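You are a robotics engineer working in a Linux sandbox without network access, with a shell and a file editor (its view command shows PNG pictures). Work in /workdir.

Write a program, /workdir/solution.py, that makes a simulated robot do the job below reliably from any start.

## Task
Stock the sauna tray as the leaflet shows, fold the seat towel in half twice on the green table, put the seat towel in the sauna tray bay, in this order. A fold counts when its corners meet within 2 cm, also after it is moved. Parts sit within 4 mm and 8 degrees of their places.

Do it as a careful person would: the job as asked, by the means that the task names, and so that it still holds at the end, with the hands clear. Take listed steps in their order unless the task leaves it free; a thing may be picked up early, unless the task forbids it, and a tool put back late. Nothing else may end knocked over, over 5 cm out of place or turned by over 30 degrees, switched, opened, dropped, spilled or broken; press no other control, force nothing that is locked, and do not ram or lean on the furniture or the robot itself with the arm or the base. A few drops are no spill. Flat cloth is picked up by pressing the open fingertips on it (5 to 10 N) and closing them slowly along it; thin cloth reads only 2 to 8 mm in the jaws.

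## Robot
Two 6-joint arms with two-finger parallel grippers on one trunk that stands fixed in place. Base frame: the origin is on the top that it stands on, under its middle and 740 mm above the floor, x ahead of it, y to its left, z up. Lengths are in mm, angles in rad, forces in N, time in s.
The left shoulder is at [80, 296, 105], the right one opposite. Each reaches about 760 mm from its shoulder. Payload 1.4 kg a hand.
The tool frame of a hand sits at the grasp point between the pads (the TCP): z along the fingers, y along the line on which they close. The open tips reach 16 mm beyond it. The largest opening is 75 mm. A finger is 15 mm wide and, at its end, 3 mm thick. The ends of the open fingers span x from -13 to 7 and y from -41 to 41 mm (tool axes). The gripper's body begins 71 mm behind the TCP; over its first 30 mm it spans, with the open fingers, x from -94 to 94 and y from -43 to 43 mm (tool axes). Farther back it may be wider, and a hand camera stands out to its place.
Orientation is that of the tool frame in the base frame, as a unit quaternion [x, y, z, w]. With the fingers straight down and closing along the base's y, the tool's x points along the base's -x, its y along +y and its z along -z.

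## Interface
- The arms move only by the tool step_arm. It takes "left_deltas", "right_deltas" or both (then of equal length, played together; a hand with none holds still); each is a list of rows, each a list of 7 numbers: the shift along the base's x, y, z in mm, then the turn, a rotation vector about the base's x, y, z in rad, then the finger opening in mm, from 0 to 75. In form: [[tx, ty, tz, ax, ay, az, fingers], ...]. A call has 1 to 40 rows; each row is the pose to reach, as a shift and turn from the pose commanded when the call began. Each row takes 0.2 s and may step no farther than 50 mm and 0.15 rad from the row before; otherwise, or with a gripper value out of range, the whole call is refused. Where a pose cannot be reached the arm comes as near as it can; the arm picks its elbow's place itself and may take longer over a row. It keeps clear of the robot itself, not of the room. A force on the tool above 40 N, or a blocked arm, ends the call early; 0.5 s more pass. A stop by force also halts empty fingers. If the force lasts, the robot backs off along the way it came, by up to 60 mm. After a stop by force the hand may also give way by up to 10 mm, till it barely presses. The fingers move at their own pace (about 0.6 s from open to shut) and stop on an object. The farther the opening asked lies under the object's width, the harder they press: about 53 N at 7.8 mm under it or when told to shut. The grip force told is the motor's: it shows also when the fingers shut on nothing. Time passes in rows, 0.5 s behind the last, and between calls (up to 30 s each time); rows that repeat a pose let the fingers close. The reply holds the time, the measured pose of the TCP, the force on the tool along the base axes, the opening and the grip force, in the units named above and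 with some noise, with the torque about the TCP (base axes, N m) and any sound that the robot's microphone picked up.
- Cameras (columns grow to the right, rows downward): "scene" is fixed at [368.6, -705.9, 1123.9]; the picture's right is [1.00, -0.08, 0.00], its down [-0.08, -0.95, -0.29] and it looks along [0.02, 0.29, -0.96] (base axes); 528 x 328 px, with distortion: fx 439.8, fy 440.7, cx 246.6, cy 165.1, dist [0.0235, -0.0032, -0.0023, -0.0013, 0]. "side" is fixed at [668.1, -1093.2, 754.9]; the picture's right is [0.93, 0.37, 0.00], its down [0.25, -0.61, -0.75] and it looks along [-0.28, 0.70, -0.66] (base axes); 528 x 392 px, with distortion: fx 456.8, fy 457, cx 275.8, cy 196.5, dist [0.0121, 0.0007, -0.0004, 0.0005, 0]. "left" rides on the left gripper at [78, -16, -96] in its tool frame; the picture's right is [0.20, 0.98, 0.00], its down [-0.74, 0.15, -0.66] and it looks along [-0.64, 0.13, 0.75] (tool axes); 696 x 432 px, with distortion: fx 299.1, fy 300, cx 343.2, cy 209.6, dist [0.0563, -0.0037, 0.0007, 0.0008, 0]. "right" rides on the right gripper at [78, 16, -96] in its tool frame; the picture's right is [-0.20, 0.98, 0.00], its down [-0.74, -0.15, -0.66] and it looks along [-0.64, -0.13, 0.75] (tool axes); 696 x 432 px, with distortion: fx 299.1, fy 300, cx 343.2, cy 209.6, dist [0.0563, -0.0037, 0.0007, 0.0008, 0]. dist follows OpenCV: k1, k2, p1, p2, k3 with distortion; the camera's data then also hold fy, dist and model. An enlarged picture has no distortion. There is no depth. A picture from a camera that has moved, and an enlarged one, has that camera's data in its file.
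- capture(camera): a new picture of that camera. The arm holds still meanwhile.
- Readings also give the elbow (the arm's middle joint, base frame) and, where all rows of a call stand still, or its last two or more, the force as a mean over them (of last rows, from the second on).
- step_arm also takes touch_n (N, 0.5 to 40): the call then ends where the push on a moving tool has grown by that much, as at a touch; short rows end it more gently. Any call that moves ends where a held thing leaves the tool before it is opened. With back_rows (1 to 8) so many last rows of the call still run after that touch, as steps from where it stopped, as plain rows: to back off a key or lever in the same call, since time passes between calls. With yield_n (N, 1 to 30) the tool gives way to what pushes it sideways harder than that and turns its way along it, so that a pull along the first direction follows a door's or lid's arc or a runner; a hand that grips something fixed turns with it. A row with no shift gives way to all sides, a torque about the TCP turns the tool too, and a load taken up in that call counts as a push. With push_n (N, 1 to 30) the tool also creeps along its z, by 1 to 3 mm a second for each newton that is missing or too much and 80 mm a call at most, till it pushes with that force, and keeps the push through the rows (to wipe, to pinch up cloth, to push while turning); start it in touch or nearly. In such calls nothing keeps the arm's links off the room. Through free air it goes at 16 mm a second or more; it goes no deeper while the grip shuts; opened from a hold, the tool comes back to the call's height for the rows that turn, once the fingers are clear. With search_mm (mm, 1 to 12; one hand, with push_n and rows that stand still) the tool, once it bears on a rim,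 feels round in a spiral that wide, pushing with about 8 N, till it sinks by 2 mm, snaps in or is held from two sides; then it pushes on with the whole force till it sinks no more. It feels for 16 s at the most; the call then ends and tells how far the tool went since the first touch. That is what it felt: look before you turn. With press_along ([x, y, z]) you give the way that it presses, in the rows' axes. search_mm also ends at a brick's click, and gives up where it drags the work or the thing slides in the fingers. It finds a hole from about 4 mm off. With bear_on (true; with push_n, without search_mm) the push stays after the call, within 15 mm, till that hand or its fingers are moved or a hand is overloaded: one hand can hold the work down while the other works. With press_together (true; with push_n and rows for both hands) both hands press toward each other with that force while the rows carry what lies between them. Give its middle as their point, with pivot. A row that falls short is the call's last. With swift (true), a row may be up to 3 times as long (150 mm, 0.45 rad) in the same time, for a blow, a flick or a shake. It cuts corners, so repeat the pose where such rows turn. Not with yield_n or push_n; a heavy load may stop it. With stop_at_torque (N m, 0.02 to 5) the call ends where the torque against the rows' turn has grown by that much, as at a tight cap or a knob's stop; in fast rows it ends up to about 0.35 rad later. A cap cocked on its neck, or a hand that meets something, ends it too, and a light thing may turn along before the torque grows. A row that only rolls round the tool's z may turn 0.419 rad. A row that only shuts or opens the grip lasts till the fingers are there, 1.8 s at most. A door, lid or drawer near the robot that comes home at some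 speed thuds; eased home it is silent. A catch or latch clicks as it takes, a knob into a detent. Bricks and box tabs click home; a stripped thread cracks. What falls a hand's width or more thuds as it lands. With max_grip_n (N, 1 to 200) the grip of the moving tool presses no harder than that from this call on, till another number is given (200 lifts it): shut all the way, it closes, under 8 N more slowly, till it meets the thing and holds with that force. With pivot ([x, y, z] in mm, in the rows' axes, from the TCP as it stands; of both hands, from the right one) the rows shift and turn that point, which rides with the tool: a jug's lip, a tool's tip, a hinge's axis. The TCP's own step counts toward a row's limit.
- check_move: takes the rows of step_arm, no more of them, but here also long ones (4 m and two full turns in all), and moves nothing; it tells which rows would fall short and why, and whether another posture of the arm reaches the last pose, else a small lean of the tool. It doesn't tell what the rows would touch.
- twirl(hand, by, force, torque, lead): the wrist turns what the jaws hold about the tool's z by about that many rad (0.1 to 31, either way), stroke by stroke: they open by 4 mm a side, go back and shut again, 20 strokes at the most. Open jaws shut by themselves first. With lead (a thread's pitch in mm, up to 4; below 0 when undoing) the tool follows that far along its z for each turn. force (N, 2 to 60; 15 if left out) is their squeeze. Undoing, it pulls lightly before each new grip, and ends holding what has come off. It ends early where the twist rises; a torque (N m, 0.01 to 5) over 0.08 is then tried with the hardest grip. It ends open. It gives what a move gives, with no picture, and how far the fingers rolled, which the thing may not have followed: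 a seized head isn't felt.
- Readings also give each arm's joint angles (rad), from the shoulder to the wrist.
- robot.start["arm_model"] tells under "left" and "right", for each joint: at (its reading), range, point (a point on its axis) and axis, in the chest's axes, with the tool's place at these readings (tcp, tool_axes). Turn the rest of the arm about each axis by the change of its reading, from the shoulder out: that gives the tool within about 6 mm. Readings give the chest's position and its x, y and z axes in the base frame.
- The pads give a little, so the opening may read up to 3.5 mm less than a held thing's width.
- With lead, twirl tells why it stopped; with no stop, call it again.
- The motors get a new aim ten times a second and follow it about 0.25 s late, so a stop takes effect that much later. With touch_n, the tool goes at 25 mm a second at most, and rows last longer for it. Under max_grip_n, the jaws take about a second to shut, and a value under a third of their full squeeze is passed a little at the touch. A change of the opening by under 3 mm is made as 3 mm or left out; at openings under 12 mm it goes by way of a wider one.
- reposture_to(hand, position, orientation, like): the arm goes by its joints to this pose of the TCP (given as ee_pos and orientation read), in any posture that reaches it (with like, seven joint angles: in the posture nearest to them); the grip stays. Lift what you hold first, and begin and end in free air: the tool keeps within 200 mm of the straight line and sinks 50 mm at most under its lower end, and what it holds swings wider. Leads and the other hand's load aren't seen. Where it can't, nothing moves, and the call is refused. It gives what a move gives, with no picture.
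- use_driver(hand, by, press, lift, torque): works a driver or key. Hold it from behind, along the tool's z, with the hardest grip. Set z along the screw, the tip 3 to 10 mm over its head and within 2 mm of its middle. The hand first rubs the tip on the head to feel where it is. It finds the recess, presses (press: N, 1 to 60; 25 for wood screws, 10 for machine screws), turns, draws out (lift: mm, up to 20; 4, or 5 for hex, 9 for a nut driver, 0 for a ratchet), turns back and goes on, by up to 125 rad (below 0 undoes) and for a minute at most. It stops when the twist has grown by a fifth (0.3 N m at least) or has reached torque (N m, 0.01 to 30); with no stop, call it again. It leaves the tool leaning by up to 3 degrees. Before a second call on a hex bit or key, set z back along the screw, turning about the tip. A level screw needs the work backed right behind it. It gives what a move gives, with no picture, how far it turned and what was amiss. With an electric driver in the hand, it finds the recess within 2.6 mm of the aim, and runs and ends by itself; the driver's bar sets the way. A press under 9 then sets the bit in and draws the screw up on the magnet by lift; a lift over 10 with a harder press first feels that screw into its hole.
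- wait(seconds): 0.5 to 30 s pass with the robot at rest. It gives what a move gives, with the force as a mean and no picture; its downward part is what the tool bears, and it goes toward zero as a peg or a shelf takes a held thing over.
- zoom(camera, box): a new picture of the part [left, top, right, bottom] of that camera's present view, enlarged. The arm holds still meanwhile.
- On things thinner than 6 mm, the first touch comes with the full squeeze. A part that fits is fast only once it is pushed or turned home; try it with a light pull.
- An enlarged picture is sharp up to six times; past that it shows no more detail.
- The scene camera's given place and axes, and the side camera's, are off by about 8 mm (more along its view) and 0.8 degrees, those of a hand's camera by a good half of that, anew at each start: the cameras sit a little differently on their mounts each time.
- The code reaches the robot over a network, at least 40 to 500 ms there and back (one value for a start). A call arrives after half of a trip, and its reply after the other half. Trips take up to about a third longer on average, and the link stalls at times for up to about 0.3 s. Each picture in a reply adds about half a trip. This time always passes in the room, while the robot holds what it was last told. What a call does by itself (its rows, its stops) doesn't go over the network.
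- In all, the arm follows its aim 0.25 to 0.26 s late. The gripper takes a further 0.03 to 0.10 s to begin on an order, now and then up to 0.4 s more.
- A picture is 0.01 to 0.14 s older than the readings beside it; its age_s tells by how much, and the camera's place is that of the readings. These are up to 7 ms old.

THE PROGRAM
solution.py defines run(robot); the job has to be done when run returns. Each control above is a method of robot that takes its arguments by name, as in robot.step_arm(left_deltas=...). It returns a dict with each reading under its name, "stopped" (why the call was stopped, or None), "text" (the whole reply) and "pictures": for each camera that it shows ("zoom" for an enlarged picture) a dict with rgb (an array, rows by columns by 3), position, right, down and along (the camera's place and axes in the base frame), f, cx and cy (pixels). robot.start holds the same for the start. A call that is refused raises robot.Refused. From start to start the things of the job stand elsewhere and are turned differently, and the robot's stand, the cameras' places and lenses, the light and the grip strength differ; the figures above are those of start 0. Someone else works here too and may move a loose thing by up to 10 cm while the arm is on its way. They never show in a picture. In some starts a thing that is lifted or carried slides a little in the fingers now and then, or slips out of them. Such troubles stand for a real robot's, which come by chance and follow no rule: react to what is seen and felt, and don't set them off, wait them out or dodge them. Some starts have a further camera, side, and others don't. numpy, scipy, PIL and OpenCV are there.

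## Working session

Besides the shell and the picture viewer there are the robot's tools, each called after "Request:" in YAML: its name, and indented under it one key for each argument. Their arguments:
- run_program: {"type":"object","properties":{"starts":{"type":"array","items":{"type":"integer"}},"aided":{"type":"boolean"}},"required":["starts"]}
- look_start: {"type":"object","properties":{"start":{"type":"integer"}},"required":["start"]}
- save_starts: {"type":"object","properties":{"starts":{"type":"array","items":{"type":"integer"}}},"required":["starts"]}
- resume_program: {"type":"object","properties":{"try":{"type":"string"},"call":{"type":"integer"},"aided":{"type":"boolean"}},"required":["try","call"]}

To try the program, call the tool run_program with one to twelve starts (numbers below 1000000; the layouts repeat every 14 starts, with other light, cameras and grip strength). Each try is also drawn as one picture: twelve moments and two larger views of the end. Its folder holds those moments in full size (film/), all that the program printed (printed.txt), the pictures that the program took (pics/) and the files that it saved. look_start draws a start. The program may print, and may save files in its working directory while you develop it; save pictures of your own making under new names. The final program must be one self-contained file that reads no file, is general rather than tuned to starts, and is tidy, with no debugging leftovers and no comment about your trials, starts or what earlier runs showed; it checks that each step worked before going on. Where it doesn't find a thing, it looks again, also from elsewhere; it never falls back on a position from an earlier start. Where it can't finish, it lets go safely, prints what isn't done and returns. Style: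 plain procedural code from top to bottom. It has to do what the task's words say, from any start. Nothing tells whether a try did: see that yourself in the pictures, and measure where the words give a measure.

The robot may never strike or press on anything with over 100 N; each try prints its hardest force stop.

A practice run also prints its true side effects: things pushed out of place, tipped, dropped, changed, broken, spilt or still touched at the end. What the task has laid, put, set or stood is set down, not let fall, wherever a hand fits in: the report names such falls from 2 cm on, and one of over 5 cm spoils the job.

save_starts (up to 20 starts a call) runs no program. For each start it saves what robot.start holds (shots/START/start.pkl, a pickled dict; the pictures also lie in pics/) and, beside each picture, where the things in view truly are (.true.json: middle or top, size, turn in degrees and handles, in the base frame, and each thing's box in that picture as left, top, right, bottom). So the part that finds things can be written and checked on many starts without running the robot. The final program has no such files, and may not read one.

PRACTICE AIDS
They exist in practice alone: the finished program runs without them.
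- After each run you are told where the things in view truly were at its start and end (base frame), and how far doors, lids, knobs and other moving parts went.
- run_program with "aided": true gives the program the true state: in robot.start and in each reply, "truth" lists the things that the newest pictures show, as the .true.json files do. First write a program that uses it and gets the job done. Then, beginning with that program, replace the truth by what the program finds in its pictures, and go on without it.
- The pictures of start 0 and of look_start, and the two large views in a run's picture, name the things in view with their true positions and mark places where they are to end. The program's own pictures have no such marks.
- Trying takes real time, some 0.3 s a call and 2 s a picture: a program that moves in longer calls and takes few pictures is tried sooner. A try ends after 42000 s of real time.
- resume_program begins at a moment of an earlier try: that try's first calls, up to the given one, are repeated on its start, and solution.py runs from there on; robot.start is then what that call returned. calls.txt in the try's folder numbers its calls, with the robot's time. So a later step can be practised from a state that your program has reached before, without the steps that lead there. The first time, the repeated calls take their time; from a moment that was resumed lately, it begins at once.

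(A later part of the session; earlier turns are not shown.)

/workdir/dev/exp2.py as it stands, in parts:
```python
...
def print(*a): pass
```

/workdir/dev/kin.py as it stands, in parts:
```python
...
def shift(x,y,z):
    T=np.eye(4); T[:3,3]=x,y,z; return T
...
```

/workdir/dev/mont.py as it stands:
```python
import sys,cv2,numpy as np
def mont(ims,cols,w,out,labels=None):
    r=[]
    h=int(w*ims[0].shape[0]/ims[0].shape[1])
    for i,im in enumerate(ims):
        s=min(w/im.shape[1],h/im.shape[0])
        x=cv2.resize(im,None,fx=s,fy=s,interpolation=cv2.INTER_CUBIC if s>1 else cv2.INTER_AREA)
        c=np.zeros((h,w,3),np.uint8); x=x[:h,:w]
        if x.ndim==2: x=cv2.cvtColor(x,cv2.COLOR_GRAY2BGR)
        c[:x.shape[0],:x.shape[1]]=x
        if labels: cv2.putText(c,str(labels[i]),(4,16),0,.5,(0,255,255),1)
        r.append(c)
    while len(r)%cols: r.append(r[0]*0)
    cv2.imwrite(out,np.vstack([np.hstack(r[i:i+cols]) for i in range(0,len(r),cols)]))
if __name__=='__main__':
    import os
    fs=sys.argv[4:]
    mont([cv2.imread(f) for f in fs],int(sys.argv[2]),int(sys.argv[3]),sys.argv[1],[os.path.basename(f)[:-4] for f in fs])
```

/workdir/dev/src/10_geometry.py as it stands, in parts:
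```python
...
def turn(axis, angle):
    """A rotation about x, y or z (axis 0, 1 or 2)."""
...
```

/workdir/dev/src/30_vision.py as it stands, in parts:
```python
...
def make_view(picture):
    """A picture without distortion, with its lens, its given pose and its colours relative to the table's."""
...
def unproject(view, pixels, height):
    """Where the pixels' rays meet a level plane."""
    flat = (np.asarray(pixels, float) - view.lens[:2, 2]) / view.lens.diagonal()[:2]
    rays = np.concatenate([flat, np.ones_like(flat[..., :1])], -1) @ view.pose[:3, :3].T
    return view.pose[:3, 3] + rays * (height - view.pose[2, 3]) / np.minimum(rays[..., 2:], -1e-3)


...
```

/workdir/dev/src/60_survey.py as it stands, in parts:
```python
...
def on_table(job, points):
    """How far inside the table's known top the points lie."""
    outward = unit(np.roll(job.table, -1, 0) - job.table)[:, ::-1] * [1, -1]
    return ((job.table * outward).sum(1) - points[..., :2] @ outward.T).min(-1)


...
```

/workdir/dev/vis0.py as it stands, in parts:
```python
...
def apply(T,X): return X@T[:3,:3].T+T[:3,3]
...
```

```bash
cd /workdir && cat dev/src/95_folding.py dev/src/99_run.py dev/hooks.py dev/xlib.py dev/build.sh dev/sum.sh
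```

```text
# ---------------------------------------------------------------- folding the towel

MIRROR_X, MIRROR_Y = np.diag([-1.0, 1, 1, 1]), np.diag([1.0, -1, 1, 1])
PACKET = TOWEL_SIDES / 2
# Where two layers are pinched and turned over, the lower one falls this much short; the first fold leaves it longer.
SHORTFALL = 13.0
# The upper layers slip back this far on the way into the bay; the second fold lays them as far ahead.
SHEAR = 5.0


def headings_near(frame, yaw):
    return heading(frame[:3, 0]) + yaw + np.array([0, 0.15, -0.15])


def take_edge(job, corners, yaws):
    """Pinch a corner with each hand in turn, at headings that are given in the edge's frame, and better the corners by the closer looks.

    Gives the edge's frame and the grips in it.
    """
    sheets = {"left": 1, "right": corners["right"].layers}
    plans = {hand: take_tip(job, hand, corners[hand], headings_near(edge_frame(corners), yaw), sheets[hand]) for hand, yaw in yaws.items()}
    corners.update({hand: plan.tip for hand, plan in plans.items()})
    frame = edge_frame(corners)
    return frame, widened({hand: inv(frame) @ plan.grip for hand, plan in plans.items()}, 4)


def widened(grips, more):
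    return {hand: shift(0, -SIDE[hand] * more / 2, 0) @ grip for hand, grip in grips.items()}


def move_edge(job, grips, frames, step=22):
    draw(job, {hand: frames @ grip for hand, grip in grips.items()}, step)


def sight_corners(job, frame, end, corners, layers):
    """Better the corners at an end of the frame by what each hand's own camera sees."""
    for hand in SIDE:
        corner = corners_of(towel_outline(job, hand, layers), frame, end)[hand]
        if corner.square:
            corners[hand] = corner


def close_fold(job, grips, frame, end, rest):
    """Bring the edge in the fingers to the frame, which lies at the towel's near end (-1) or far end (1), and let go at a height."""
    move_edge(job, grips, frame @ shift([-30 * end, 0], 0, [rest + 30, rest + 13]), 10)
    move_edge(job, grips, frame @ shift([0], 0, [rest]), 5)
    let_down(job, {hand: frame[:3, :3] @ [-end, SIDE[hand], 0] for hand in SIDE})


def turning(hand, grip, share, tilt):
    """The grip turned a share of the way to facing the other hand, and tipped by tilt or more, both about the fingertips."""
    tips, tilt = grip @ shift(0, 0, TIP_LENGTH), np.maximum(tilt + np.arcsin(grip[2, 0]), 0)
    yaw = share * (SIDE[hand] * np.pi / 2 - heading(-grip[:3, 0]))
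    return shift(*tips[:3, 3]) @ turn(2, yaw) @ shift(*-tips[:3, 3]) @ tips @ turn(1, -tilt) @ shift(0, 0, -TIP_LENGTH)


def first_fold(job, corners):
    """Hang the towel by its short edge, lay its lower half across the bench, and bring the edge back over it."""
    picked, grips = take_edge(job, corners, {"left": -2.5, "right": -1.4})
    grips["left"] = turning("left", grips["left"], 0, 0.2)
    start, lower = job.bench @ shift(PACKET[0], 0, 0) @ turn(2, np.pi / 2), {}
    move_edge(job, grips, picked @ shift([20, 40, 30], 0, [90, 220, 400]))
    job.towel_places = apply(job.bench, grid([-15, 350], [-15, 210], [0]))
    move_edge(job, grips, blend(picked @ shift(30, 0, 400), start @ shift(-110, -40, 400), 3)[1:], 16)
    move_edge(job, grips, start @ shift([-80, 40, 210], [-35, 0, 0], [360, 335, 190]), 16)
    sight_corners(job, start, -1, lower, 1)
    move_edge(job, grips, start @ shift([60], 0, [80]), 16)
    sight_corners(job, start, -1, lower, 1)
    if len(lower) < 2 or abs(span(lower) - TOWEL_SIDES[0]) > 22:
        raise Trouble("the towel's lower corners do not lie flat")
    grips = widened(grips, np.clip(span(lower) - span(corners), -16, 6))
    close_fold(job, grips, edge_frame(lower) @ shift(SHORTFALL / 2, 0, 0) @ turn(2, -0.8 * SHORTFALL / span(lower)), -1, 3 * TOWEL_THICKNESS)


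def second_fold(job, near, far):
    """Turn the near half of the strip over onto the far half; the hands turn with the corners, to their own mirror image."""
    yaws = {"right": 2.98, "left": -2.45}
    corner = closer_look(job, "right", far["right"], headings_near(edge_frame(far), np.pi - yaws["right"]))
    picked, grips = take_edge(job, near, yaws)
    end = shift(*corner.point[:2], 0) @ turn(2, heading(corner.point - near["right"].point)) @ shift(SHEAR, span(near) / 2 - SHORTFALL, 0)
    rising = {hand: shift([40, 95, 143], 0, [34, 89, 110]) @ turning(hand, grip, np.array([0.1, 0.6, 1]), np.array([0.25, 0.55, 0.6]))
              for hand, grip in grips.items()}
    draw(job, {hand: [*picked @ poses, end @ MIRROR_X @ poses[1] @ MIRROR_Y] for hand, poses in rising.items()}, 16)
    grips = {hand: MIRROR_X @ turning(hand, grip, 0, 0.38) @ MIRROR_Y for hand, grip in grips.items()}
    grips["right"] = grips["right"] @ shift(0, 0, TIP_LENGTH) @ turn(0, -0.55) @ shift(0, 0, -TIP_LENGTH)
    move_edge(job, grips, end @ shift([-60], 0, [75]), 16)
    job.towel_places = apply(end, grid([-190, 15], [-115, 115], [0]))
    close_fold(job, grips, end, 1, 4.5 * TOWEL_THICKNESS)


def inspect_fold(job):
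    """The near and far corners of the folded towel, each from its best view, if they make a rectangle of the right size."""
    near, far = {}, {}
    for edge in towel_views(job, "right", 2 * job.folds):
        for corners, end in ((near, -1), (far, 1)):
            for hand, corner in corners_of(edge, job.bench, end).items():
                corners[hand] = max(corners.get(hand, corner), corner, key=lambda corner: corner.merit)
        sides = np.array([[norm(far[hand].point - near[hand].point) for hand in SIDE], [span(near), span(far)]])
        if abs(sides.T - TOWEL_SIDES / [job.folds, 2]).max() < 24:
            return near, far
    job.folds = 0
    raise Trouble("the fold is not even")


def fold_towel(job):
    """Make the folds that the towel still lacks. Gives the corner at which its own corners meet."""
    if job.folds == 0:
        first_fold(job, spread(job))
        job.folds = 1
    if job.folds == 1:
        second_fold(job, *inspect_fold(job))
        job.folds = 2
    return inspect_fold(job)[1]["right"]


def check_bay(job):
    """See that the towel covers as much of the bay as it should when folded, and leaves the walls free."""
    view = look(job, "scene", around(TRAY, job.tray, 40))
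    cloth = np.float32(view.colour[..., 1] - view.colour[..., 0] > -0.42)
    floor = grid(*np.outer(BAY_SIZE, np.linspace(-0.49, 0.49, 40)), [20]) + [*BAY_MIDDLE, 0]
    rim = edge_rectangle(*BAY_MIDDLE, TRAY_SIZE[2], *np.add(BAY_SIZE, 4), 5)[:, :3]
    covered = sample(cloth, project(view, apply(job.tray, floor))).mean()
    overhung = sample(cv2.erode(cloth, np.ones((7, 7))), project(view, apply(job.tray, rim[rim[:, 1] > -50]))).mean()
    if abs(covered - PACKET.prod() / np.prod(BAY_SIZE)) > 0.13 or overhung > 0.15:
        raise Trouble("the towel does not lie squarely in the bay")


def stow(job, corner):
    """Scoop up the corner where the folded towel's layers end, and draw it over the bay's wall to its opposite corner."""
    check_tray(job)
    plan = take_tip(job, "right", corner, heading(corner.inward) - 0.75 * np.pi + np.array([0, 0.15, -0.15]), 4)
    picked = shift(*plan.tip.point[:2], 0) @ turn(2, heading(plan.tip.inward) - 0.75 * np.pi)
    place = job.tray @ shift(*BAY_MIDDLE + PACKET * [0.5, -0.5] - [14, 2], TRAY_FLOOR)
    grip = inv(picked) @ plan.grip
    move_edge(job, {"right": grip}, picked @ shift([0], -10, 30), 8)
    grip = tool_at((grip @ shift(0, 0, TIP_LENGTH))[:3, 3] * [1, 1, 0], heading(-grip[:3, 0]), 0.3) @ shift(0, 0, -TIP_LENGTH)
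    move_edge(job, {"right": grip}, np.array([picked @ shift(40, -40, 110), *place @ shift([-150, -50], [160, 48], [130, 70])]), 14)
    move_edge(job, {"right": grip}, place @ shift([0], 0, 4 * TOWEL_THICKNESS), 8)
    let_down(job, {"right": place[:3, 1]})
    park(job, "right")
    check_bay(job)


# ---------------------------------------------------------------- the job

def prepare(job):
    """Clear the scene camera's view, find everything, and learn the right arm's errors."""
    if tool_now(job, "right")[1, 3] > -450:
        rise(job, "right")
    follow(job, {"right": np.array([joints_now(job, "right"), PARKED["right"]])})
    survey(job)
    shift_world(job, calibrate(job) @ inv(job.tray))


def finish_towel(job):
    """Fold the towel and lay it in the bay, going on from however it lies."""
    free_hands(job)
    find_towel(job)
    stow(job, fold_towel(job))


def persist(job, step, tries):
    """Do a step, and begin it again when it goes wrong."""
    for _ in range(tries - 1):
        try:
            return step(job)
        except Trouble as trouble:
            print(f"Trying again: {trouble}.")
    step(job)


def give_up(job, trouble):
    """Put down what the hands hold, take them out of the way, and tell what is left to do."""
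    with suppress(Trouble):
        if job.load:
            lower(job, "right", shift(0, 0, -load_pose(job)[2, 3] - 30) @ tool_now(job, "right"))
            let_go(job, job.load.width + PICK_PLAY)
        free_hands(job)
    undone = [f"the {name} is not stocked" for name in PARTS if name not in job.stocked]
    undone += ["the towel is not folded twice"] * (job.folds < 2) + ["the towel is not laid in the bay"]
    print(f"Stopped because {trouble}. Not done: {'; '.join(undone)}.")


def run(robot):
    job = begin(robot)
    try:
        persist(job, prepare, 3)
        for name in PARTS:
            stock(job, name)
        persist(job, prepare_desk, 3)
        persist(job, finish_towel, 10)
        print("The tray is stocked, and the folded towel lies in its bay.")
    except Trouble as trouble:
        give_up(job, trouble)


# ================= dev hooks
import pickle as _pk, time as _tm, traceback as _tb, functools as _ft
_NAMES={'pumice stone':'pumice stone','nail brush':'nail brush','soap':'tar soap bar','sand timer':'sauna sand timer','tar bottle':'tar shampoo bottle','birch bottle':'birch scent bottle','honey bottle':'sauna honey bottle','lotion bottle':'lotion bottle'}
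_D=SimpleNamespace(calls=[],events=[],truth={},fresh={},job=None,t=0,lines=[],states={})
def _f(x,n=1): return ' '.join(('%%.%df'%n)%v for v in np.ravel(x))
def _log(*a):
    s='%d t%.0f '%(len(_D.calls),_D.t)+' '.join(map(str,a)); _D.lines.append(s)
class _Robot:
    def __init__(s,robot): s.robot=robot; s.start=robot.start; s.Refused=robot.Refused
    def __getattr__(s,name):
        def call(**kw):
            r=getattr(s.robot,name)(**kw)
            keep={k:v for k,v in r.items() if k!='pictures'}
            keep['pictures']={c:{k:v for k,v in p.items() if k!='rgb'} for c,p in (r.get('pictures') or {}).items()}
            _D.calls.append((name,kw,keep)); _D.t=r.get('t',_D.t)
            if r.get('truth') is not None and r.get('pictures'):
                _D.fresh={t['name']:t for t in r['truth']}; _D.truth.update(_D.fresh)
            if name=='step_arm':
                opts={k:v for k,v in kw.items() if 'deltas' not in k and k!='press_along'}
                for h in SIDE:
                    if h+'_deltas' in kw:
                        _log('  step',h[0],len(kw[h+'_deltas']),'d',_f(kw[h+'_deltas'][-1][:3]),'at',_f(r[h+'_ee_pos'],0),'F',_f(r[h+'_force'],0),'gap',r[h+'_finger_gap'],r[h+'_grasp_force'],opts or '',(r['stopped'] or '')[:90])
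            return r
        return call
def _name(thing): return 'tray' if thing is TRAY else 'leaflet' if thing is LEAFLET else [n for n,p in PARTS.items() if p is thing][0]
def _wrap(name,after=None,before=None):
    f=globals()[name]
    def g(*a,**k):
        if before: before(*a,**k)
        r=f(*a,**k)
        if after: after(r,*a,**k)
        return r
    globals()[name]=g
def _after_look(v,job,camera,points=None): v.call=len(_D.calls); v.camera=camera; _D.events.append(('look',v.call,camera,v.pose.copy(),v.scale,np.packbits(v.hidden)))
def _after_locate(r,view,thing,expected,doubt):
    n=_name(thing); t=_D.fresh.get(_NAMES.get(n,'sauna tray' if n=='tray' else '')); err=''
    if t: err='err '+_f(middle_of(thing,r.pose)-t['centre'])
    d=to_vector(inv(expected)@r.pose)
    _D.events.append(('locate',view.call,n,expected,doubt,r,np.packbits(view.hidden),view.floor))
    _log('  locate',view.call,view.camera,n,'col %.2f share %.2f'%(r.colour,r.share),'moved',_f(d[:3]),'|',_f(np.degrees(d[3:])),err)
_wrap('look',_after_look); _wrap('locate',_after_locate)
_wrap('fit_edges',lambda r,view,thing,*a: setattr(_D,'share',r[2]))
def _after_fit(r,job,s,hand='right'): _log(' fit','share %.2f'%_D.share,hand,r[1],len(s),_f(np.degrees(job.arms[hand].errors[:6])),'|',_f(job.arms[hand].errors[6:12]),'tray',_f(r[0][:2,3]))
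_wrap('fit_arm',_after_fit)
def _after_plan(p,job,name):
    G=p.grasp; _log('PLAN',p.name,'pocket' if p.pocket else 'relay','%.0f t%d h%d w%d'%(p.score,np.degrees(np.arctan2(-G[2,0],-G[2,2])),G[2,3],p.width))
_wrap('plan_step',_after_plan)
def _after_tray(r,job):
    _D.events.append(('tray',len(_D.calls),r)); name=job.load and job.load.name
    if name: _log(' tray',_f((r-job.tray)[:3,3]),'foot',_f((inv(r@shift(*PARTS[name].pocket,30))@load_pose(job))[:3,3]),'tilt',_f(np.degrees(to_vector(inv(r)@load_pose(job))[3:])))
_wrap('see_tray',_after_tray)
def _before_held(job,*a,**k): _D.held=job.load.held.copy()
def _after_held(view,job,*a,**k):
    view=SimpleNamespace(call=len(_D.calls))
    name=job.load.name; pose=load_pose(job); t=_D.fresh.get(_NAMES[name]); d=to_vector(job.load.held@inv(_D.held))
    _D.events.append(('locate',view.call,name,tool_now(job,'right')@_D.held,None,SimpleNamespace(pose=pose)))
    _log('  held',view.call,name,'moved',_f(d[:3]),'|',_f(np.degrees(d[3:])),'err',_f(middle_of(PARTS[name],pose)-t['centre']) if t else '')
_wrap('see_load',_after_held,_before_held)
_D.tip=None
def _before_tip(job,seat,side): _D.tip=job.tray@seat; _D.trace=[]; _D.held0=job.load.held.copy()
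def _after_tip(r,job,seat,side):
    _log('TIP',job.load.name,_f(side[:2]),'depth %.1f'%r,'dz %.1f'%((load_pose(job)-tool_now(job,'right')@_D.held0)[2,3]),'|'.join(_D.trace[-4:])); _D.tip=None
_wrap('tip_in',_after_tip,_before_tip)
def _after_play(r,job,*a,**k):
    if _D.tip is not None and job.load: _D.trace.append(_f((inv(_D.tip)@load_pose(job))[:3,3]*[1,1,-1]+[0,0,25],0)+' F%.0f'%job.reading['right_force'][2]+('*' if r else ''))
_wrap('play',_after_play)
_wrap('seat_merits',lambda r,job,view,name:_log('seated',name,_f(r,2)))
_print=print
def print(*a): _log('SAY',*a); _print(*a)
def _snap(label):
    def f(job,*a,**k):
        _log(label.upper(),*[x for x in a if isinstance(x,str)])
        _D.states[len(_D.calls),label]=_pk.dumps({k:v for k,v in vars(job).items() if k not in('robot','cameras','reading')})
    return f
for _n in ('survey','calibrate','stock','look_over','take','set_down','insert','let_go','find_parts','recover'): _wrap(_n,before=_snap(_n))
_wrap('match_arms',lambda r,job,s:_log('match',r,_f(np.degrees(job.arms['left'].errors[:6])),'|',_f(job.arms['left'].errors[6:12])))
def _towel():
    t=_D.fresh.get('seat towel')
    return 'TRUE '+' | '.join(_f(c,0) for c in t['own_corners'])+' open %s'%t.get('lies_open') if t and 'own_corners' in t else ''
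def _after_outline(edge,job,hand,*a):
    _D.events.append(('outline',len(_D.calls),edge)); _log(' outline',hand,len(edge),_towel())
_wrap('towel_outline',_after_outline)
def _after_corner(c,edge,*a):
    _D.events.append(('corner',len(_D.calls),c)); t=_D.fresh.get('seat towel'); err=''
    if t and 'own_corners' in t:
        d=c.point-np.array(t['own_corners']); i=norm(d,axis=1).argmin(); err='true#%d err %s'%(i,_f(d[i]))
    _log(' corner',_f(c.point[:2],0),'square' if c.square else 'BLUNT','%.0f'%np.degrees(np.arccos(c.edges[0]@c.edges[1])),'runs',c.runs,err)
_wrap('farthest',_after_corner); _wrap('tips_of',lambda r,e:[_after_corner(c,e) for c in r[:6]])
def _peek(job,label='',at=(290,-20,0),size=330):
    look(job,'scene',grid([at[0]-size,at[0]+size],[at[1]-size,at[1]+size],[0])); _log('PEEK',label,_towel())
for _n in ('pinch','release','take_tip','place_frames','spread','stretch','lay_out','let_down','first_fold','second_fold','inspect_fold','stow','fold_towel','prepare_desk','free_hands'):
    if _n in globals(): _wrap(_n,before=_snap(_n))
_wrap('pinch',lambda r,job,p:_log('PINCHED',p.hand,gap(job,p.hand),_f((tool_now(job,p.hand)-p.poses[-1])[:3,3]),'yaw %.0f'%np.degrees(heading(p.poses[-1][:3,1])-np.pi/2),'lean %.0f'%np.degrees(np.arccos(min(1,-p.poses[-1][2,2])))))
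_wrap('begin',lambda job,robot: setattr(_D,'job',job))
def _resume(robot,folder,n):
    rec=_pk.load(open('/workdir/runs/'+folder+'/rec.pkl','rb'))
    key=[k for k in rec['states'] if k[0]<=n][-1]
    job=SimpleNamespace(**_pk.loads(rec['states'][key])); job.robot=robot; _D.job=job
    _D.calls+=[('old',{},{'pictures':{}})]*n; _D.states[n,'resume']=rec['states'][key]
    job.fixtures.update(trunk=solid(np.eye(4),(110,110,110),55),mast=solid(np.eye(4),(60,60,2000),30))
    job.cameras={c:make_view(robot.capture(camera=c)['pictures'][c]) for c in ('scene','left','right')}
    job.reading=robot.wait(seconds=0.5)
    for h in SIDE: job.arms[h].opening=0 if job.reading[h+'_grasp_force']>10 else min(75,job.reading[h+'_finger_gap'])
    return job
_run0=run
def run(robot):
    t0=_tm.process_time()
    try: globals().get("_main",_run0)(_Robot(robot))
    except Exception:
        _log('CRASH',' < '.join(l.strip().replace('File "solution.py", line ','') for l in _tb.format_exc().split('\n')[::-1] if l and (', line' in l or l[0]!=' ') and ' in g' not in l)); _print(_tb.format_exc().strip().split('\n')[-1])
    _log('END cpu %.0f'%(_tm.process_time()-t0),len(_D.job.stocked)); _print(_D.lines[-1])
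    open('log.txt','w').write('\n'.join(_D.lines)+'\n')
    _pk.dump({'start':{k:v for k,v in robot.start.items() if k!='pictures'},'calls':_D.calls,'events':_D.events,'states':_D.states},open('rec.pkl','wb'))


def _zoom(job,hand): look(job,hand,tool_now(job,hand)[:3,3]+grid([-55,55],[-55,55],[-25,10]))
def _aided(): return 'seat towel' in _D.truth
def _near(job,h,label):
    _zoom(job,h); t=_D.fresh.get('seat towel')
    if t:
        c=apply(inv(tool_now(job,h)),np.array(t['own_corners'])); i=np.where(norm(c,axis=1)<70)[0]
        _log(label,h,i,' | '.join(_f(x,0) for x in c[i]),'gap',gap(job,h))
def _grips(job,*a):
    if holds_cloth(job,'right'): _near(job,'right','GRIP')
_wrap('let_down',before=_grips)
_wrap('pinch',lambda r,job,p:_near(job,p.hand,'TOOK'))
def _report(job,label,frame):
    t=_D.fresh.get('seat towel')
    if not t: return
    C=np.array(t['own_corners']); c=(C-C.mean(0))@frame[:3,:3]; c[:,2]=C[:,2]; c=c[np.argsort(c[:,2])]
    if label=='fold1':
        c=c[np.argsort(c[:,0])]; _log('STACK',label,'top-bottom near',_f((c[1]-c[0])*np.sign(c[1,2]-c[0,2]),0),'far',_f((c[3]-c[2])*np.sign(c[3,2]-c[2,2]),0))
    else: _log('STACK',label,' | '.join(_f(x,0) for x in c),'max %.0f'%norm(c[:,None,:2]-c[:,:2],axis=2).max())
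def _after_inspect(r,job):
    layers=2*job.folds
    near,far=r; _log('SIDES',_f([norm(far[h].point-near[h].point) for h in SIDE]+[span(near),span(far)],0)); _report(job,'fold%d'%(layers//2),job.bench)
    if layers==4: _peek(job,at=(390,-100,0),size=130)
_wrap('inspect_fold',_after_inspect)
def _after_stow(job,*a): _peek(job,at=(540,-460,0),size=180); _report(job,'bay',job.tray)
_wrap('check_bay',before=_after_stow)
_wrap('choose_tips',lambda r,job,e:_log('CHOSE',{h:_f(t.point[:2],0) for h,t in r.items()}))
_wrap('stretch',lambda r,job:_log('STRETCH %.0f'%(2*r)))

_persist=persist
def persist(job,step,tries): return _persist(job,step,min(tries,4))
#!/bin/sh
# build.sh [extra files]: sources + hooks + extras -> solution.py
cd /workdir; cat dev/src/*.py dev/hooks.py "$@" > solution.py; python -c "import ast;ast.parse(open('solution.py').read())"
#!/bin/sh
for f in /workdir/runs/$1_start*/log.txt; do echo "== $f"; grep -E "${2:-TIP|relay|CRASH|SAY|END|seated.*False}" $f | grep -v "  step" | cut -c1-${3:-150}; done
```

```bash
cd /workdir && cat dev/load.py | head -80; ls shots/112 shots/112/pics; python - <<'E'
import json
t=json.load(open('/workdir/shots/112/pics/000_scene.true.json'))
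print(type(t)); 
for x in (t if isinstance(t,list) else t.get('things',t)): print(str(x)[:200])
E
df -h /workdir; free -m
```

```text
import glob,pickle,sys,json,time
sys.path.insert(0,'/workdir/dev')
for _f in sorted(glob.glob('/workdir/dev/src/*.py')): exec(compile(open(_f).read(),_f,'exec'))
from mont import mont
np.set_printoptions(precision=2,suppress=True,linewidth=170)
NAMES={'pumice stone':'pumice stone','nail brush':'nail brush','soap':'tar soap bar','sand timer':'sauna sand timer','tar bottle':'tar shampoo bottle','birch bottle':'birch scent bottle','honey bottle':'sauna honey bottle','lotion bottle':'lotion bottle'}
TRUE_TRAY=shift(502,-502,0)@turn(2,-np.pi/4)
def true_pose(t):
    return shift(*t['centre'])@turn(2,np.radians(t['yaw']))@turn(0,-np.radians(t['tilt']))@shift(0,0,-t['size'][2]/2)
def bgr(v): return np.clip(v.rgb[:,:,::-1],0,255).astype(np.uint8).copy()
def dots(im,u,c=(0,0,255),r=1):
    for p in np.reshape(u,(-1,2)):
        if abs(p).max()<5000: cv2.circle(im,(int(p[0]*16),int(p[1]*16)),r*12,c,-1,cv2.LINE_AA,4)
def pic(r): return list(r['pictures'].values())[0]
DATA=sorted(glob.glob('/workdir/runs/009_*/log.pkl'))
def truth_job(s):
    S=pickle.load(open(f'/workdir/shots/{s}/start.pkl','rb'));tr={}
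    for f in glob.glob(f'/workdir/shots/{s}/**/*.true.json',recursive=True):
        d=json.load(open(f));tr.update({t['name']:t for t in (d if isinstance(d,list) else d['things'])})
    job=SimpleNamespace(reading=S,arms={},poses={},fixtures={},tray=TRUE_TRAY,rng=np.random.default_rng(0),truth=tr)
    for h in SIDE: job.arms[h]=SimpleNamespace(errors=np.zeros(15),mount=inv(links(h,joints_now(job,h))[3])@make_view(S['pictures'][h]).pose,opening=75.)
    job.fixtures.update(trunk=solid(np.eye(4),(110,110,110),55),mast=solid(np.eye(4),(60,60,2000),30))
    job.fixtures['wall']=solid(shift(332,332,-100)@turn(2,-np.pi/4)@shift(0,200,0),(4000,400,2000))
    lf=tr.get('leaflet',{'centre':[730,-230],'yaw':-45});job.leaflet=shift(*lf['centre'][:2],0)@turn(2,np.radians(lf['yaw']))@shift(0,-96.5,0)@turn(0,LEAFLET_LEAN)
    job.fixtures['leaflet']=solid(job.leaflet@shift(0,40,-30),LEAFLET.size+[0,80,30])
    job.stocked=[];job.barred=[];job.hints=[];job.load=None;job.towel=solid(shift(*tr['seat towel']['centre'][:2],0),(190,190,55),95)
    job.table=apply(shift(375,-191,0)@turn(2,-np.pi/4),np.array([[-640,-340,0],[640,-340,0],[640,340,0],[-640,340,0.]]))[:,:2]
    for n in PARTS:
        if NAMES[n] in tr: job.poses[n]=true_pose(tr[NAMES[n]])
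    return job
class Replay:
    """Gives the recorded replies of a try in order."""
    class Refused(Exception): pass
    def __init__(s,folder,at=0):
        s.folder='/workdir/runs/'+folder; s.rec=pickle.load(open(s.folder+'/rec.pkl','rb')); s.start=s.rec['start']; s.i=at
        s.files={int(f.split('/')[-1].split('_')[0]):f for f in glob.glob(s.folder+'/pics/*.png')}
        mine=[i+1 for i,c in enumerate(s.rec['calls']) if c[2]['pictures']]
        s.file=dict(zip(mine,[s.files[k] for k in sorted(s.files) if k>0][-len(mine):]))
        s.looks={e[1]:e for e in s.rec['events'] if e[0]=='look'}
    def reply(s,n):
        r=dict(s.rec['calls'][n-1][2]); r['pictures']={c:dict(p,rgb=cv2.imread(s.file[n])[:,:,::-1]) for c,p in r['pictures'].items()}
        return r
    def __getattr__(s,name):
        def call(**kw):
            s.i+=1
            if s.i>len(s.rec['calls']) or s.rec['calls'][s.i-1][0]!=name: raise EOFError((s.i,name))
            return s.reply(s.i)
        return call
    def view(s,n):
        v=make_view(pic(s.reply(n))); e=s.looks[n]; v.pose=e[3]; v.scale=e[4]; v.call=n; v.camera=e[2]
        v.hidden=np.unpackbits(e[5])[:v.hidden.size].reshape(v.hidden.shape); return v
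    def truth(s,n): return {t['name']:t for t in s.rec['calls'][n-1][2].get('truth') or []}
    def job(s,n):
        """The job as last saved at or before call n, with the readings of call n."""
        key=[k for k in s.rec['states'] if k[0]<=n][-1]
        job=SimpleNamespace(**pickle.loads(s.rec['states'][key])); job.robot=s; s.i=n
        job.reading=([s.start]+[c[2] for c in s.rec['calls'][:n] if 'left_ee_pos' in c[2]])[-1]
        k=min(s.file); job.cameras={c:make_view(pic(s.reply(i+k))) for i,c in enumerate(('scene','left','right'))}
        return job
    def overlay(s,n):
        v=s.view(n); im=bgr(v)
        for e in s.rec['events']:
            if e[0]=='locate' and e[1]==n:
                th={'tray':TRAY,'leaflet':LEAFLET,**PARTS}[e[2]]
                dots(im,project(v,apply(e[3],outline(v,th,e[3])[::3,:3])),(255,255,0))
                dots(im,project(v,apply(e[5].pose,outline(v,th,e[5].pose)[:,:3])),(0,0,255))
            if e[0]=='tray' and e[1]==n: dots(im,project(v,apply(e[2],TRAY.edges[:,:3])),(0,255,0))
        cv2.drawContours(im,cv2.findContours(v.hidden,cv2.RETR_LIST,cv2.CHAIN_APPROX_NONE)[0],-1,(255,0,255),1)
        return im
def draw_solids(im,v,job):
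    for t in solids_but(job):
        P=project(v,apply(inv(t.inverse),grid([-1,1],[-1,1],[-1,1])*np.minimum(t.half,[900,900,3000])))
        if t.half[2]>500: P=project(v,apply(inv(t.inverse),grid([-1,1],[-1,1],[0,1])*[min(t.half[0],600),t.half[1],100]-[0,0,inv(t.inverse)[2,3]]))
        cv2.polylines(im,[cv2.convexHull(np.int32(np.clip(P,-3000,3000)))],True,(0,255,255),1)
    cv2.polylines(im,[np.int32(project(v,np.c_[job.table,np.zeros(len(job.table))]))],True,(255,128,0),1)
    return im
shots/112:
pics
start.pkl

shots/112/pics:
000_left.json
000_left.png
000_left.true.json
000_right.json
000_right.png
000_right.true.json
000_scene.json
000_scene.png
000_scene.true.json
000_side.json
000_side.png
000_side.true.json
<class 'dict'>
{'name': 'tar shampoo bottle', 'centre': [446.0, -172.0, 57.0], 'size': [38.0, 38.0, 113.0], 'yaw': 150.0, 'tilt': 0, 'foot_top_z': [0.0, 113.0], 'box': [277, 203, 291, 215]}
{'name': 'lotion bottle', 'centre': [362.0, -381.0, 52.0], 'size': [34.0, 34.0, 103.0], 'yaw': -80.0, 'tilt': 0, 'foot_top_z': [0.0, 103.0], 'box': [229, 163, 239, 175]}
{'name': 'birch scent bottle', 'centre': [277.0, -473.0, 49.0], 'size': [29.0, 29.0, 98.0], 'yaw': 8.0, 'tilt': 0, 'foot_top_z': [0.0, 98.0], 'box': [212, 133, 222, 145]}
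{'name': 'sauna honey bottle', 'centre': [161.0, -324.0, 40.0], 'size': [41.0, 41.0, 80.0], 'yaw': -136.0, 'tilt': 0, 'foot_top_z': [0.0, 80.0], 'box': [259, 115, 271, 129]}
{'name': 'tar soap bar', 'centre': [194.0, -393.0, 35.0], 'size': [50.0, 24.0, 70.0], 'yaw': -39.0, 'tilt': 0, 'foot_top_z': [0.0, 70.0], 'box': [237, 116, 252, 132]}
{'name': 'sauna sand timer', 'centre': [464.0, -266.0, 9.0], 'size': [30.0, 18.0, 130.0], 'yaw': -49.0, 'tilt': 90, 'foot_top_z': [0.0, 18.0], 'box': [246, 188, 268, 224]}
{'name': 'nail brush', 'centre': [276.0, -357.0, 43.0], 'size': [34.0, 24.0, 85.0], 'yaw': 11.0, 'tilt': 0, 'foot_top_z': [0.0, 85.0], 'box': [244, 141, 252, 155]}
{'name': 'pumice stone', 'centre': [342.0, -276.0, 38.0], 'size': [42.0, 20.0, 75.0], 'yaw': -110.0, 'tilt': 0, 'foot_top_z': [0.0, 75.0], 'box': [258, 166, 270, 178]}
{'name': 'seat towel', 'centre': [214.0, -137.0, 21.0], 'corners': [[329.0, -183.0, 3.0], [345.0, -72.0, 3.0], [102.0, -80.0, 6.0], [129.0, -212.0, 8.0]], 'top_z': 81.0, 'own_corners': [[191.0, -116.0
{'name': 'green table', 'top': [375.0, -191.0, 0.0], 'size': [1280.0, 680.0], 'yaw': -45.0}
{'name': 'sauna tray bay', 'top': [541.0, -463.0, 5.0], 'size': [256.0, 235.0], 'yaw': -45.0}
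{'name': 'sauna tray', 'centre': [502.0, -502.0, 15.0], 'size': [270.0, 360.0, 30.0], 'yaw': -45.0, 'tilt': 0, 'foot_top_z': [0.0, 30.0], 'box': [134, 136, 247, 261]}
Filesystem      Size  Used Avail Use% Mounted on
/dev/vda        252G  2.4G   79G   3% /
               total        used        free      shared  buff/cache   available
Mem:            3984         338        3653          13         214        3646
Swap:              0           0           0
```

```bash
cd /workdir && cat > dev/t70.py <<'E'
from load import *
T=apply(shift(375,-191,0)@turn(2,-np.pi/4),np.array([[-620,-320,0],[620,-320,0],[620,320,0],[-620,320,0.]]))[:,:2]
J=SimpleNamespace(table=T)
def raw(v):
    log=np.log(v.rgb+8); return np.dstack([log[..., 0] - log[..., 1], log[..., 2] - log[..., 1], log.mean(2)])
for s in list(range(14))+list(range(112,132)):
    S=pickle.load(open(f'/workdir/shots/{s}/start.pkl','rb')); out=[]
    for c in ('scene','left','right'):
        v=make_view(S['pictures'][c]); col=raw(v)[::3,::3]
        g=unproject(v,np.dstack(np.meshgrid(*map(np.arange,v.size)))[::3,::3],0)
        m=(on_table(J,g)>0)&(col[...,0]+col[...,1]<-0.12)&(col[...,2]>3.6)&(col[...,0]<0.15)
        x=np.median(col[m],0) if m.any() else np.zeros(3)
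        old=(raw(v)-v.colour)[0,0]
        out.append('%s %.2f [%5.2f %5.2f %4.2f] old-new %5.2f %5.2f'%(c[0],m.mean(),*x,*(old-x)[:2]))
    print('%3d'%s,' | '.join(out))
E
cd dev && python t70.py
```

```text
  0 s 0.28 [-0.05 -0.29 4.80] old-new -0.02  0.01 | l 0.36 [-0.08 -0.27 5.01] old-new -0.00 -0.00 | r 0.15 [-0.11 -0.26 4.98] old-new -0.03  0.01
  1 s 0.22 [-0.13 -0.29 4.39] old-new -0.00 -0.00 | l 0.38 [-0.13 -0.25 5.01] old-new -0.00 -0.00 | r 0.17 [-0.16 -0.27 4.72] old-new -0.01  0.00
  2 s 0.32 [-0.09 -0.30 4.60] old-new -0.00  0.00 | l 0.39 [-0.07 -0.26 5.08] old-new -0.01 -0.02 | r 0.17 [-0.15 -0.26 4.54] old-new -0.01  0.00
  3 s 0.24 [-0.09 -0.30 4.72] old-new -0.00  0.00 | l 0.38 [-0.08 -0.26 5.06] old-new -0.01 -0.01 | r 0.17 [-0.11 -0.30 4.70] old-new -0.01  0.00
  4 s 0.15 [-0.16 -0.26 4.62] old-new -0.01  0.00 | l 0.35 [-0.16 -0.20 4.90] old-new  0.00 -0.00 | r 0.37 [-0.11 -0.25 4.77] old-new -0.01  0.00
  5 s 0.27 [-0.08 -0.29 4.59] old-new -0.02  0.00 | l 0.34 [-0.05 -0.27 4.97] old-new -0.02 -0.00 | r 0.21 [-0.08 -0.29 4.67] old-new -0.01  0.00
  6 s 0.24 [-0.12 -0.25 4.77] old-new  0.00  0.00 | l 0.35 [-0.06 -0.24 5.10] old-new -0.01 -0.02 | r 0.43 [-0.12 -0.26 4.77] old-new -0.00 -0.00
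  7 s 0.27 [-0.19 -0.24 4.65] old-new -0.00  0.00 | l 0.35 [-0.03 -0.28 5.14] old-new -0.17 -0.02 | r 0.18 [-0.11 -0.30 4.74] old-new -0.01  0.00
  8 s 0.21 [-0.15 -0.28 4.65] old-new -0.01 -0.00 | l 0.37 [-0.09 -0.27 4.97] old-new -0.00 -0.00 | r 0.37 [-0.11 -0.27 4.88] old-new -0.01  0.00
  9 s 0.25 [-0.10 -0.30 4.69] old-new -0.01  0.00 | l 0.36 [-0.04 -0.29 5.13] old-new -0.16 -0.01 | r 0.30 [-0.07 -0.28 4.52] old-new -0.02  0.00
 10 s 0.24 [-0.12 -0.28 4.61] old-new -0.00 -0.00 | l 0.38 [-0.10 -0.23 5.06] old-new -0.00 -0.00 | r 0.17 [-0.11 -0.29 4.48] old-new -0.01  0.00
 11 s 0.25 [-0.09 -0.28 4.46] old-new -0.02  0.00 | l 0.35 [-0.07 -0.28 4.98] old-new -0.01 -0.00 | r 0.16 [-0.10 -0.30 4.48] old-new -0.05 -0.00
 12 s 0.19 [-0.09 -0.24 4.64] old-new -0.01  0.00 | l 0.38 [-0.11 -0.23 5.04] old-new  0.00 -0.00 | r 0.32 [-0.04 -0.29 4.66] old-new -0.04  0.01
 13 s 0.23 [-0.09 -0.32 4.38] old-new -0.01  0.00 | l 0.36 [-0.08 -0.27 5.03] old-new -0.00 -0.01 | r 0.18 [-0.12 -0.29 4.42] old-new -0.01  0.00
112 s 0.22 [-0.10 -0.27 4.64] old-new -0.01  0.00 | l 0.38 [-0.07 -0.24 5.13] old-new -0.00 -0.00 | r 0.18 [-0.11 -0.28 4.87] old-new -0.03  0.00
113 s 0.25 [-0.06 -0.34 4.69] old-new -0.02  0.00 | l 0.37 [-0.02 -0.32 5.01] old-new -0.18  0.02 | r 0.18 [-0.08 -0.34 4.73] old-new -0.01  0.00
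114 s 0.32 [-0.05 -0.33 4.62] old-new -0.02  0.01 | l 0.39 [-0.05 -0.27 5.13] old-new -0.02 -0.01 | r 0.15 [-0.06 -0.34 4.71] old-new -0.02  0.00
115 s 0.28 [-0.08 -0.25 4.69] old-new -0.01  0.00 | l 0.38 [-0.02 -0.28 5.09] old-new -0.18 -0.02 | r 0.13 [-0.08 -0.27 4.75] old-new -0.01  0.00
116 s 0.26 [-0.08 -0.30 4.62] old-new -0.02  0.00 | l 0.35 [-0.08 -0.29 4.92] old-new -0.00 -0.00 | r 0.40 [-0.10 -0.29 4.88] old-new -0.02  0.00
117 s 0.36 [-0.10 -0.34 4.81] old-new -0.02  0.00 | l 0.36 [-0.08 -0.28 5.03] old-new -0.01 -0.00 | r 0.21 [-0.10 -0.32 4.93] old-new -0.01  0.00
118 s 0.24 [-0.15 -0.27 4.65] old-new -0.01  0.00 | l 0.36 [-0.07 -0.25 5.02] old-new -0.00 -0.00 | r 0.39 [-0.07 -0.31 4.79] old-new -0.01  0.00
119 s 0.12 [-0.06 -0.33 4.55] old-new -0.03  0.00 | l 0.34 [ 0.07 -0.35 4.99] old-new -0.27  0.05 | r 0.17 [-0.12 -0.32 4.73] old-new -0.02  0.00
120 s 0.23 [-0.17 -0.20 4.72] old-new -0.00  0.00 | l 0.36 [-0.02 -0.28 5.08] old-new -0.18 -0.02 | r 0.36 [-0.15 -0.23 4.75] old-new -0.01  0.00
121 s 0.21 [-0.11 -0.31 4.86] old-new -0.01  0.00 | l 0.35 [-0.03 -0.34 4.95] old-new -0.17  0.04 | r 0.30 [-0.04 -0.33 4.83] old-new -0.05  0.01
122 s 0.22 [-0.12 -0.25 4.71] old-new -0.00  0.00 | l 0.38 [-0.05 -0.23 4.92] old-new -0.01 -0.03 | r 0.17 [-0.10 -0.26 4.59] old-new -0.01  0.00
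123 s 0.31 [-0.08 -0.33 4.54] old-new -0.00  0.00 | l 0.35 [-0.06 -0.30 4.89] old-new -0.01 -0.02 | r 0.15 [-0.11 -0.29 4.44] old-new -0.02  0.00
124 s 0.25 [-0.18 -0.24 4.56] old-new -0.01 -0.00 | l 0.37 [-0.06 -0.28 4.88] old-new -0.01  0.00 | r 0.33 [-0.08 -0.26 4.52] old-new -0.03  0.00
125 s 0.24 [-0.10 -0.30 4.70] old-new -0.01  0.00 | l 0.37 [-0.09 -0.25 5.14] old-new  0.00 -0.00 | r 0.17 [-0.08 -0.31 4.91] old-new -0.01  0.01
126 s 0.14 [-0.14 -0.25 4.75] old-new -0.01  0.00 | l 0.37 [-0.08 -0.24 4.97] old-new -0.00 -0.00 | r 0.16 [-0.07 -0.32 4.81] old-new -0.04  0.00
127 s 0.18 [-0.13 -0.22 4.79] old-new -0.00  0.00 | l 0.37 [-0.05 -0.26 5.00] old-new -0.02 -0.01 | r 0.18 [-0.12 -0.29 4.79] old-new -0.01  0.00
128 s 0.14 [-0.09 -0.30 4.50] old-new -0.00  0.00 | l 0.38 [-0.10 -0.29 4.87] old-new  0.00 -0.00 | r 0.17 [-0.14 -0.31 4.47] old-new -0.01  0.00
129 s 0.31 [-0.11 -0.28 4.53] old-new -0.00  0.00 | l 0.36 [-0.12 -0.26 5.01] old-new  0.00 -0.00 | r 0.17 [-0.14 -0.28 4.62] old-new -0.01  0.00
130 s 0.26 [-0.12 -0.26 4.74] old-new -0.00  0.00 | l 0.35 [-0.07 -0.25 5.16] old-new -0.01 -0.01 | r 0.42 [-0.12 -0.25 5.12] old-new -0.01 -0.00
131 s 0.31 [-0.08 -0.33 4.76] old-new -0.00  0.00 | l 0.34 [-0.03 -0.30 5.12] old-new -0.17 -0.00 | r 0.19 [-0.06 -0.34 4.62] old-new -0.01  0.00
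```

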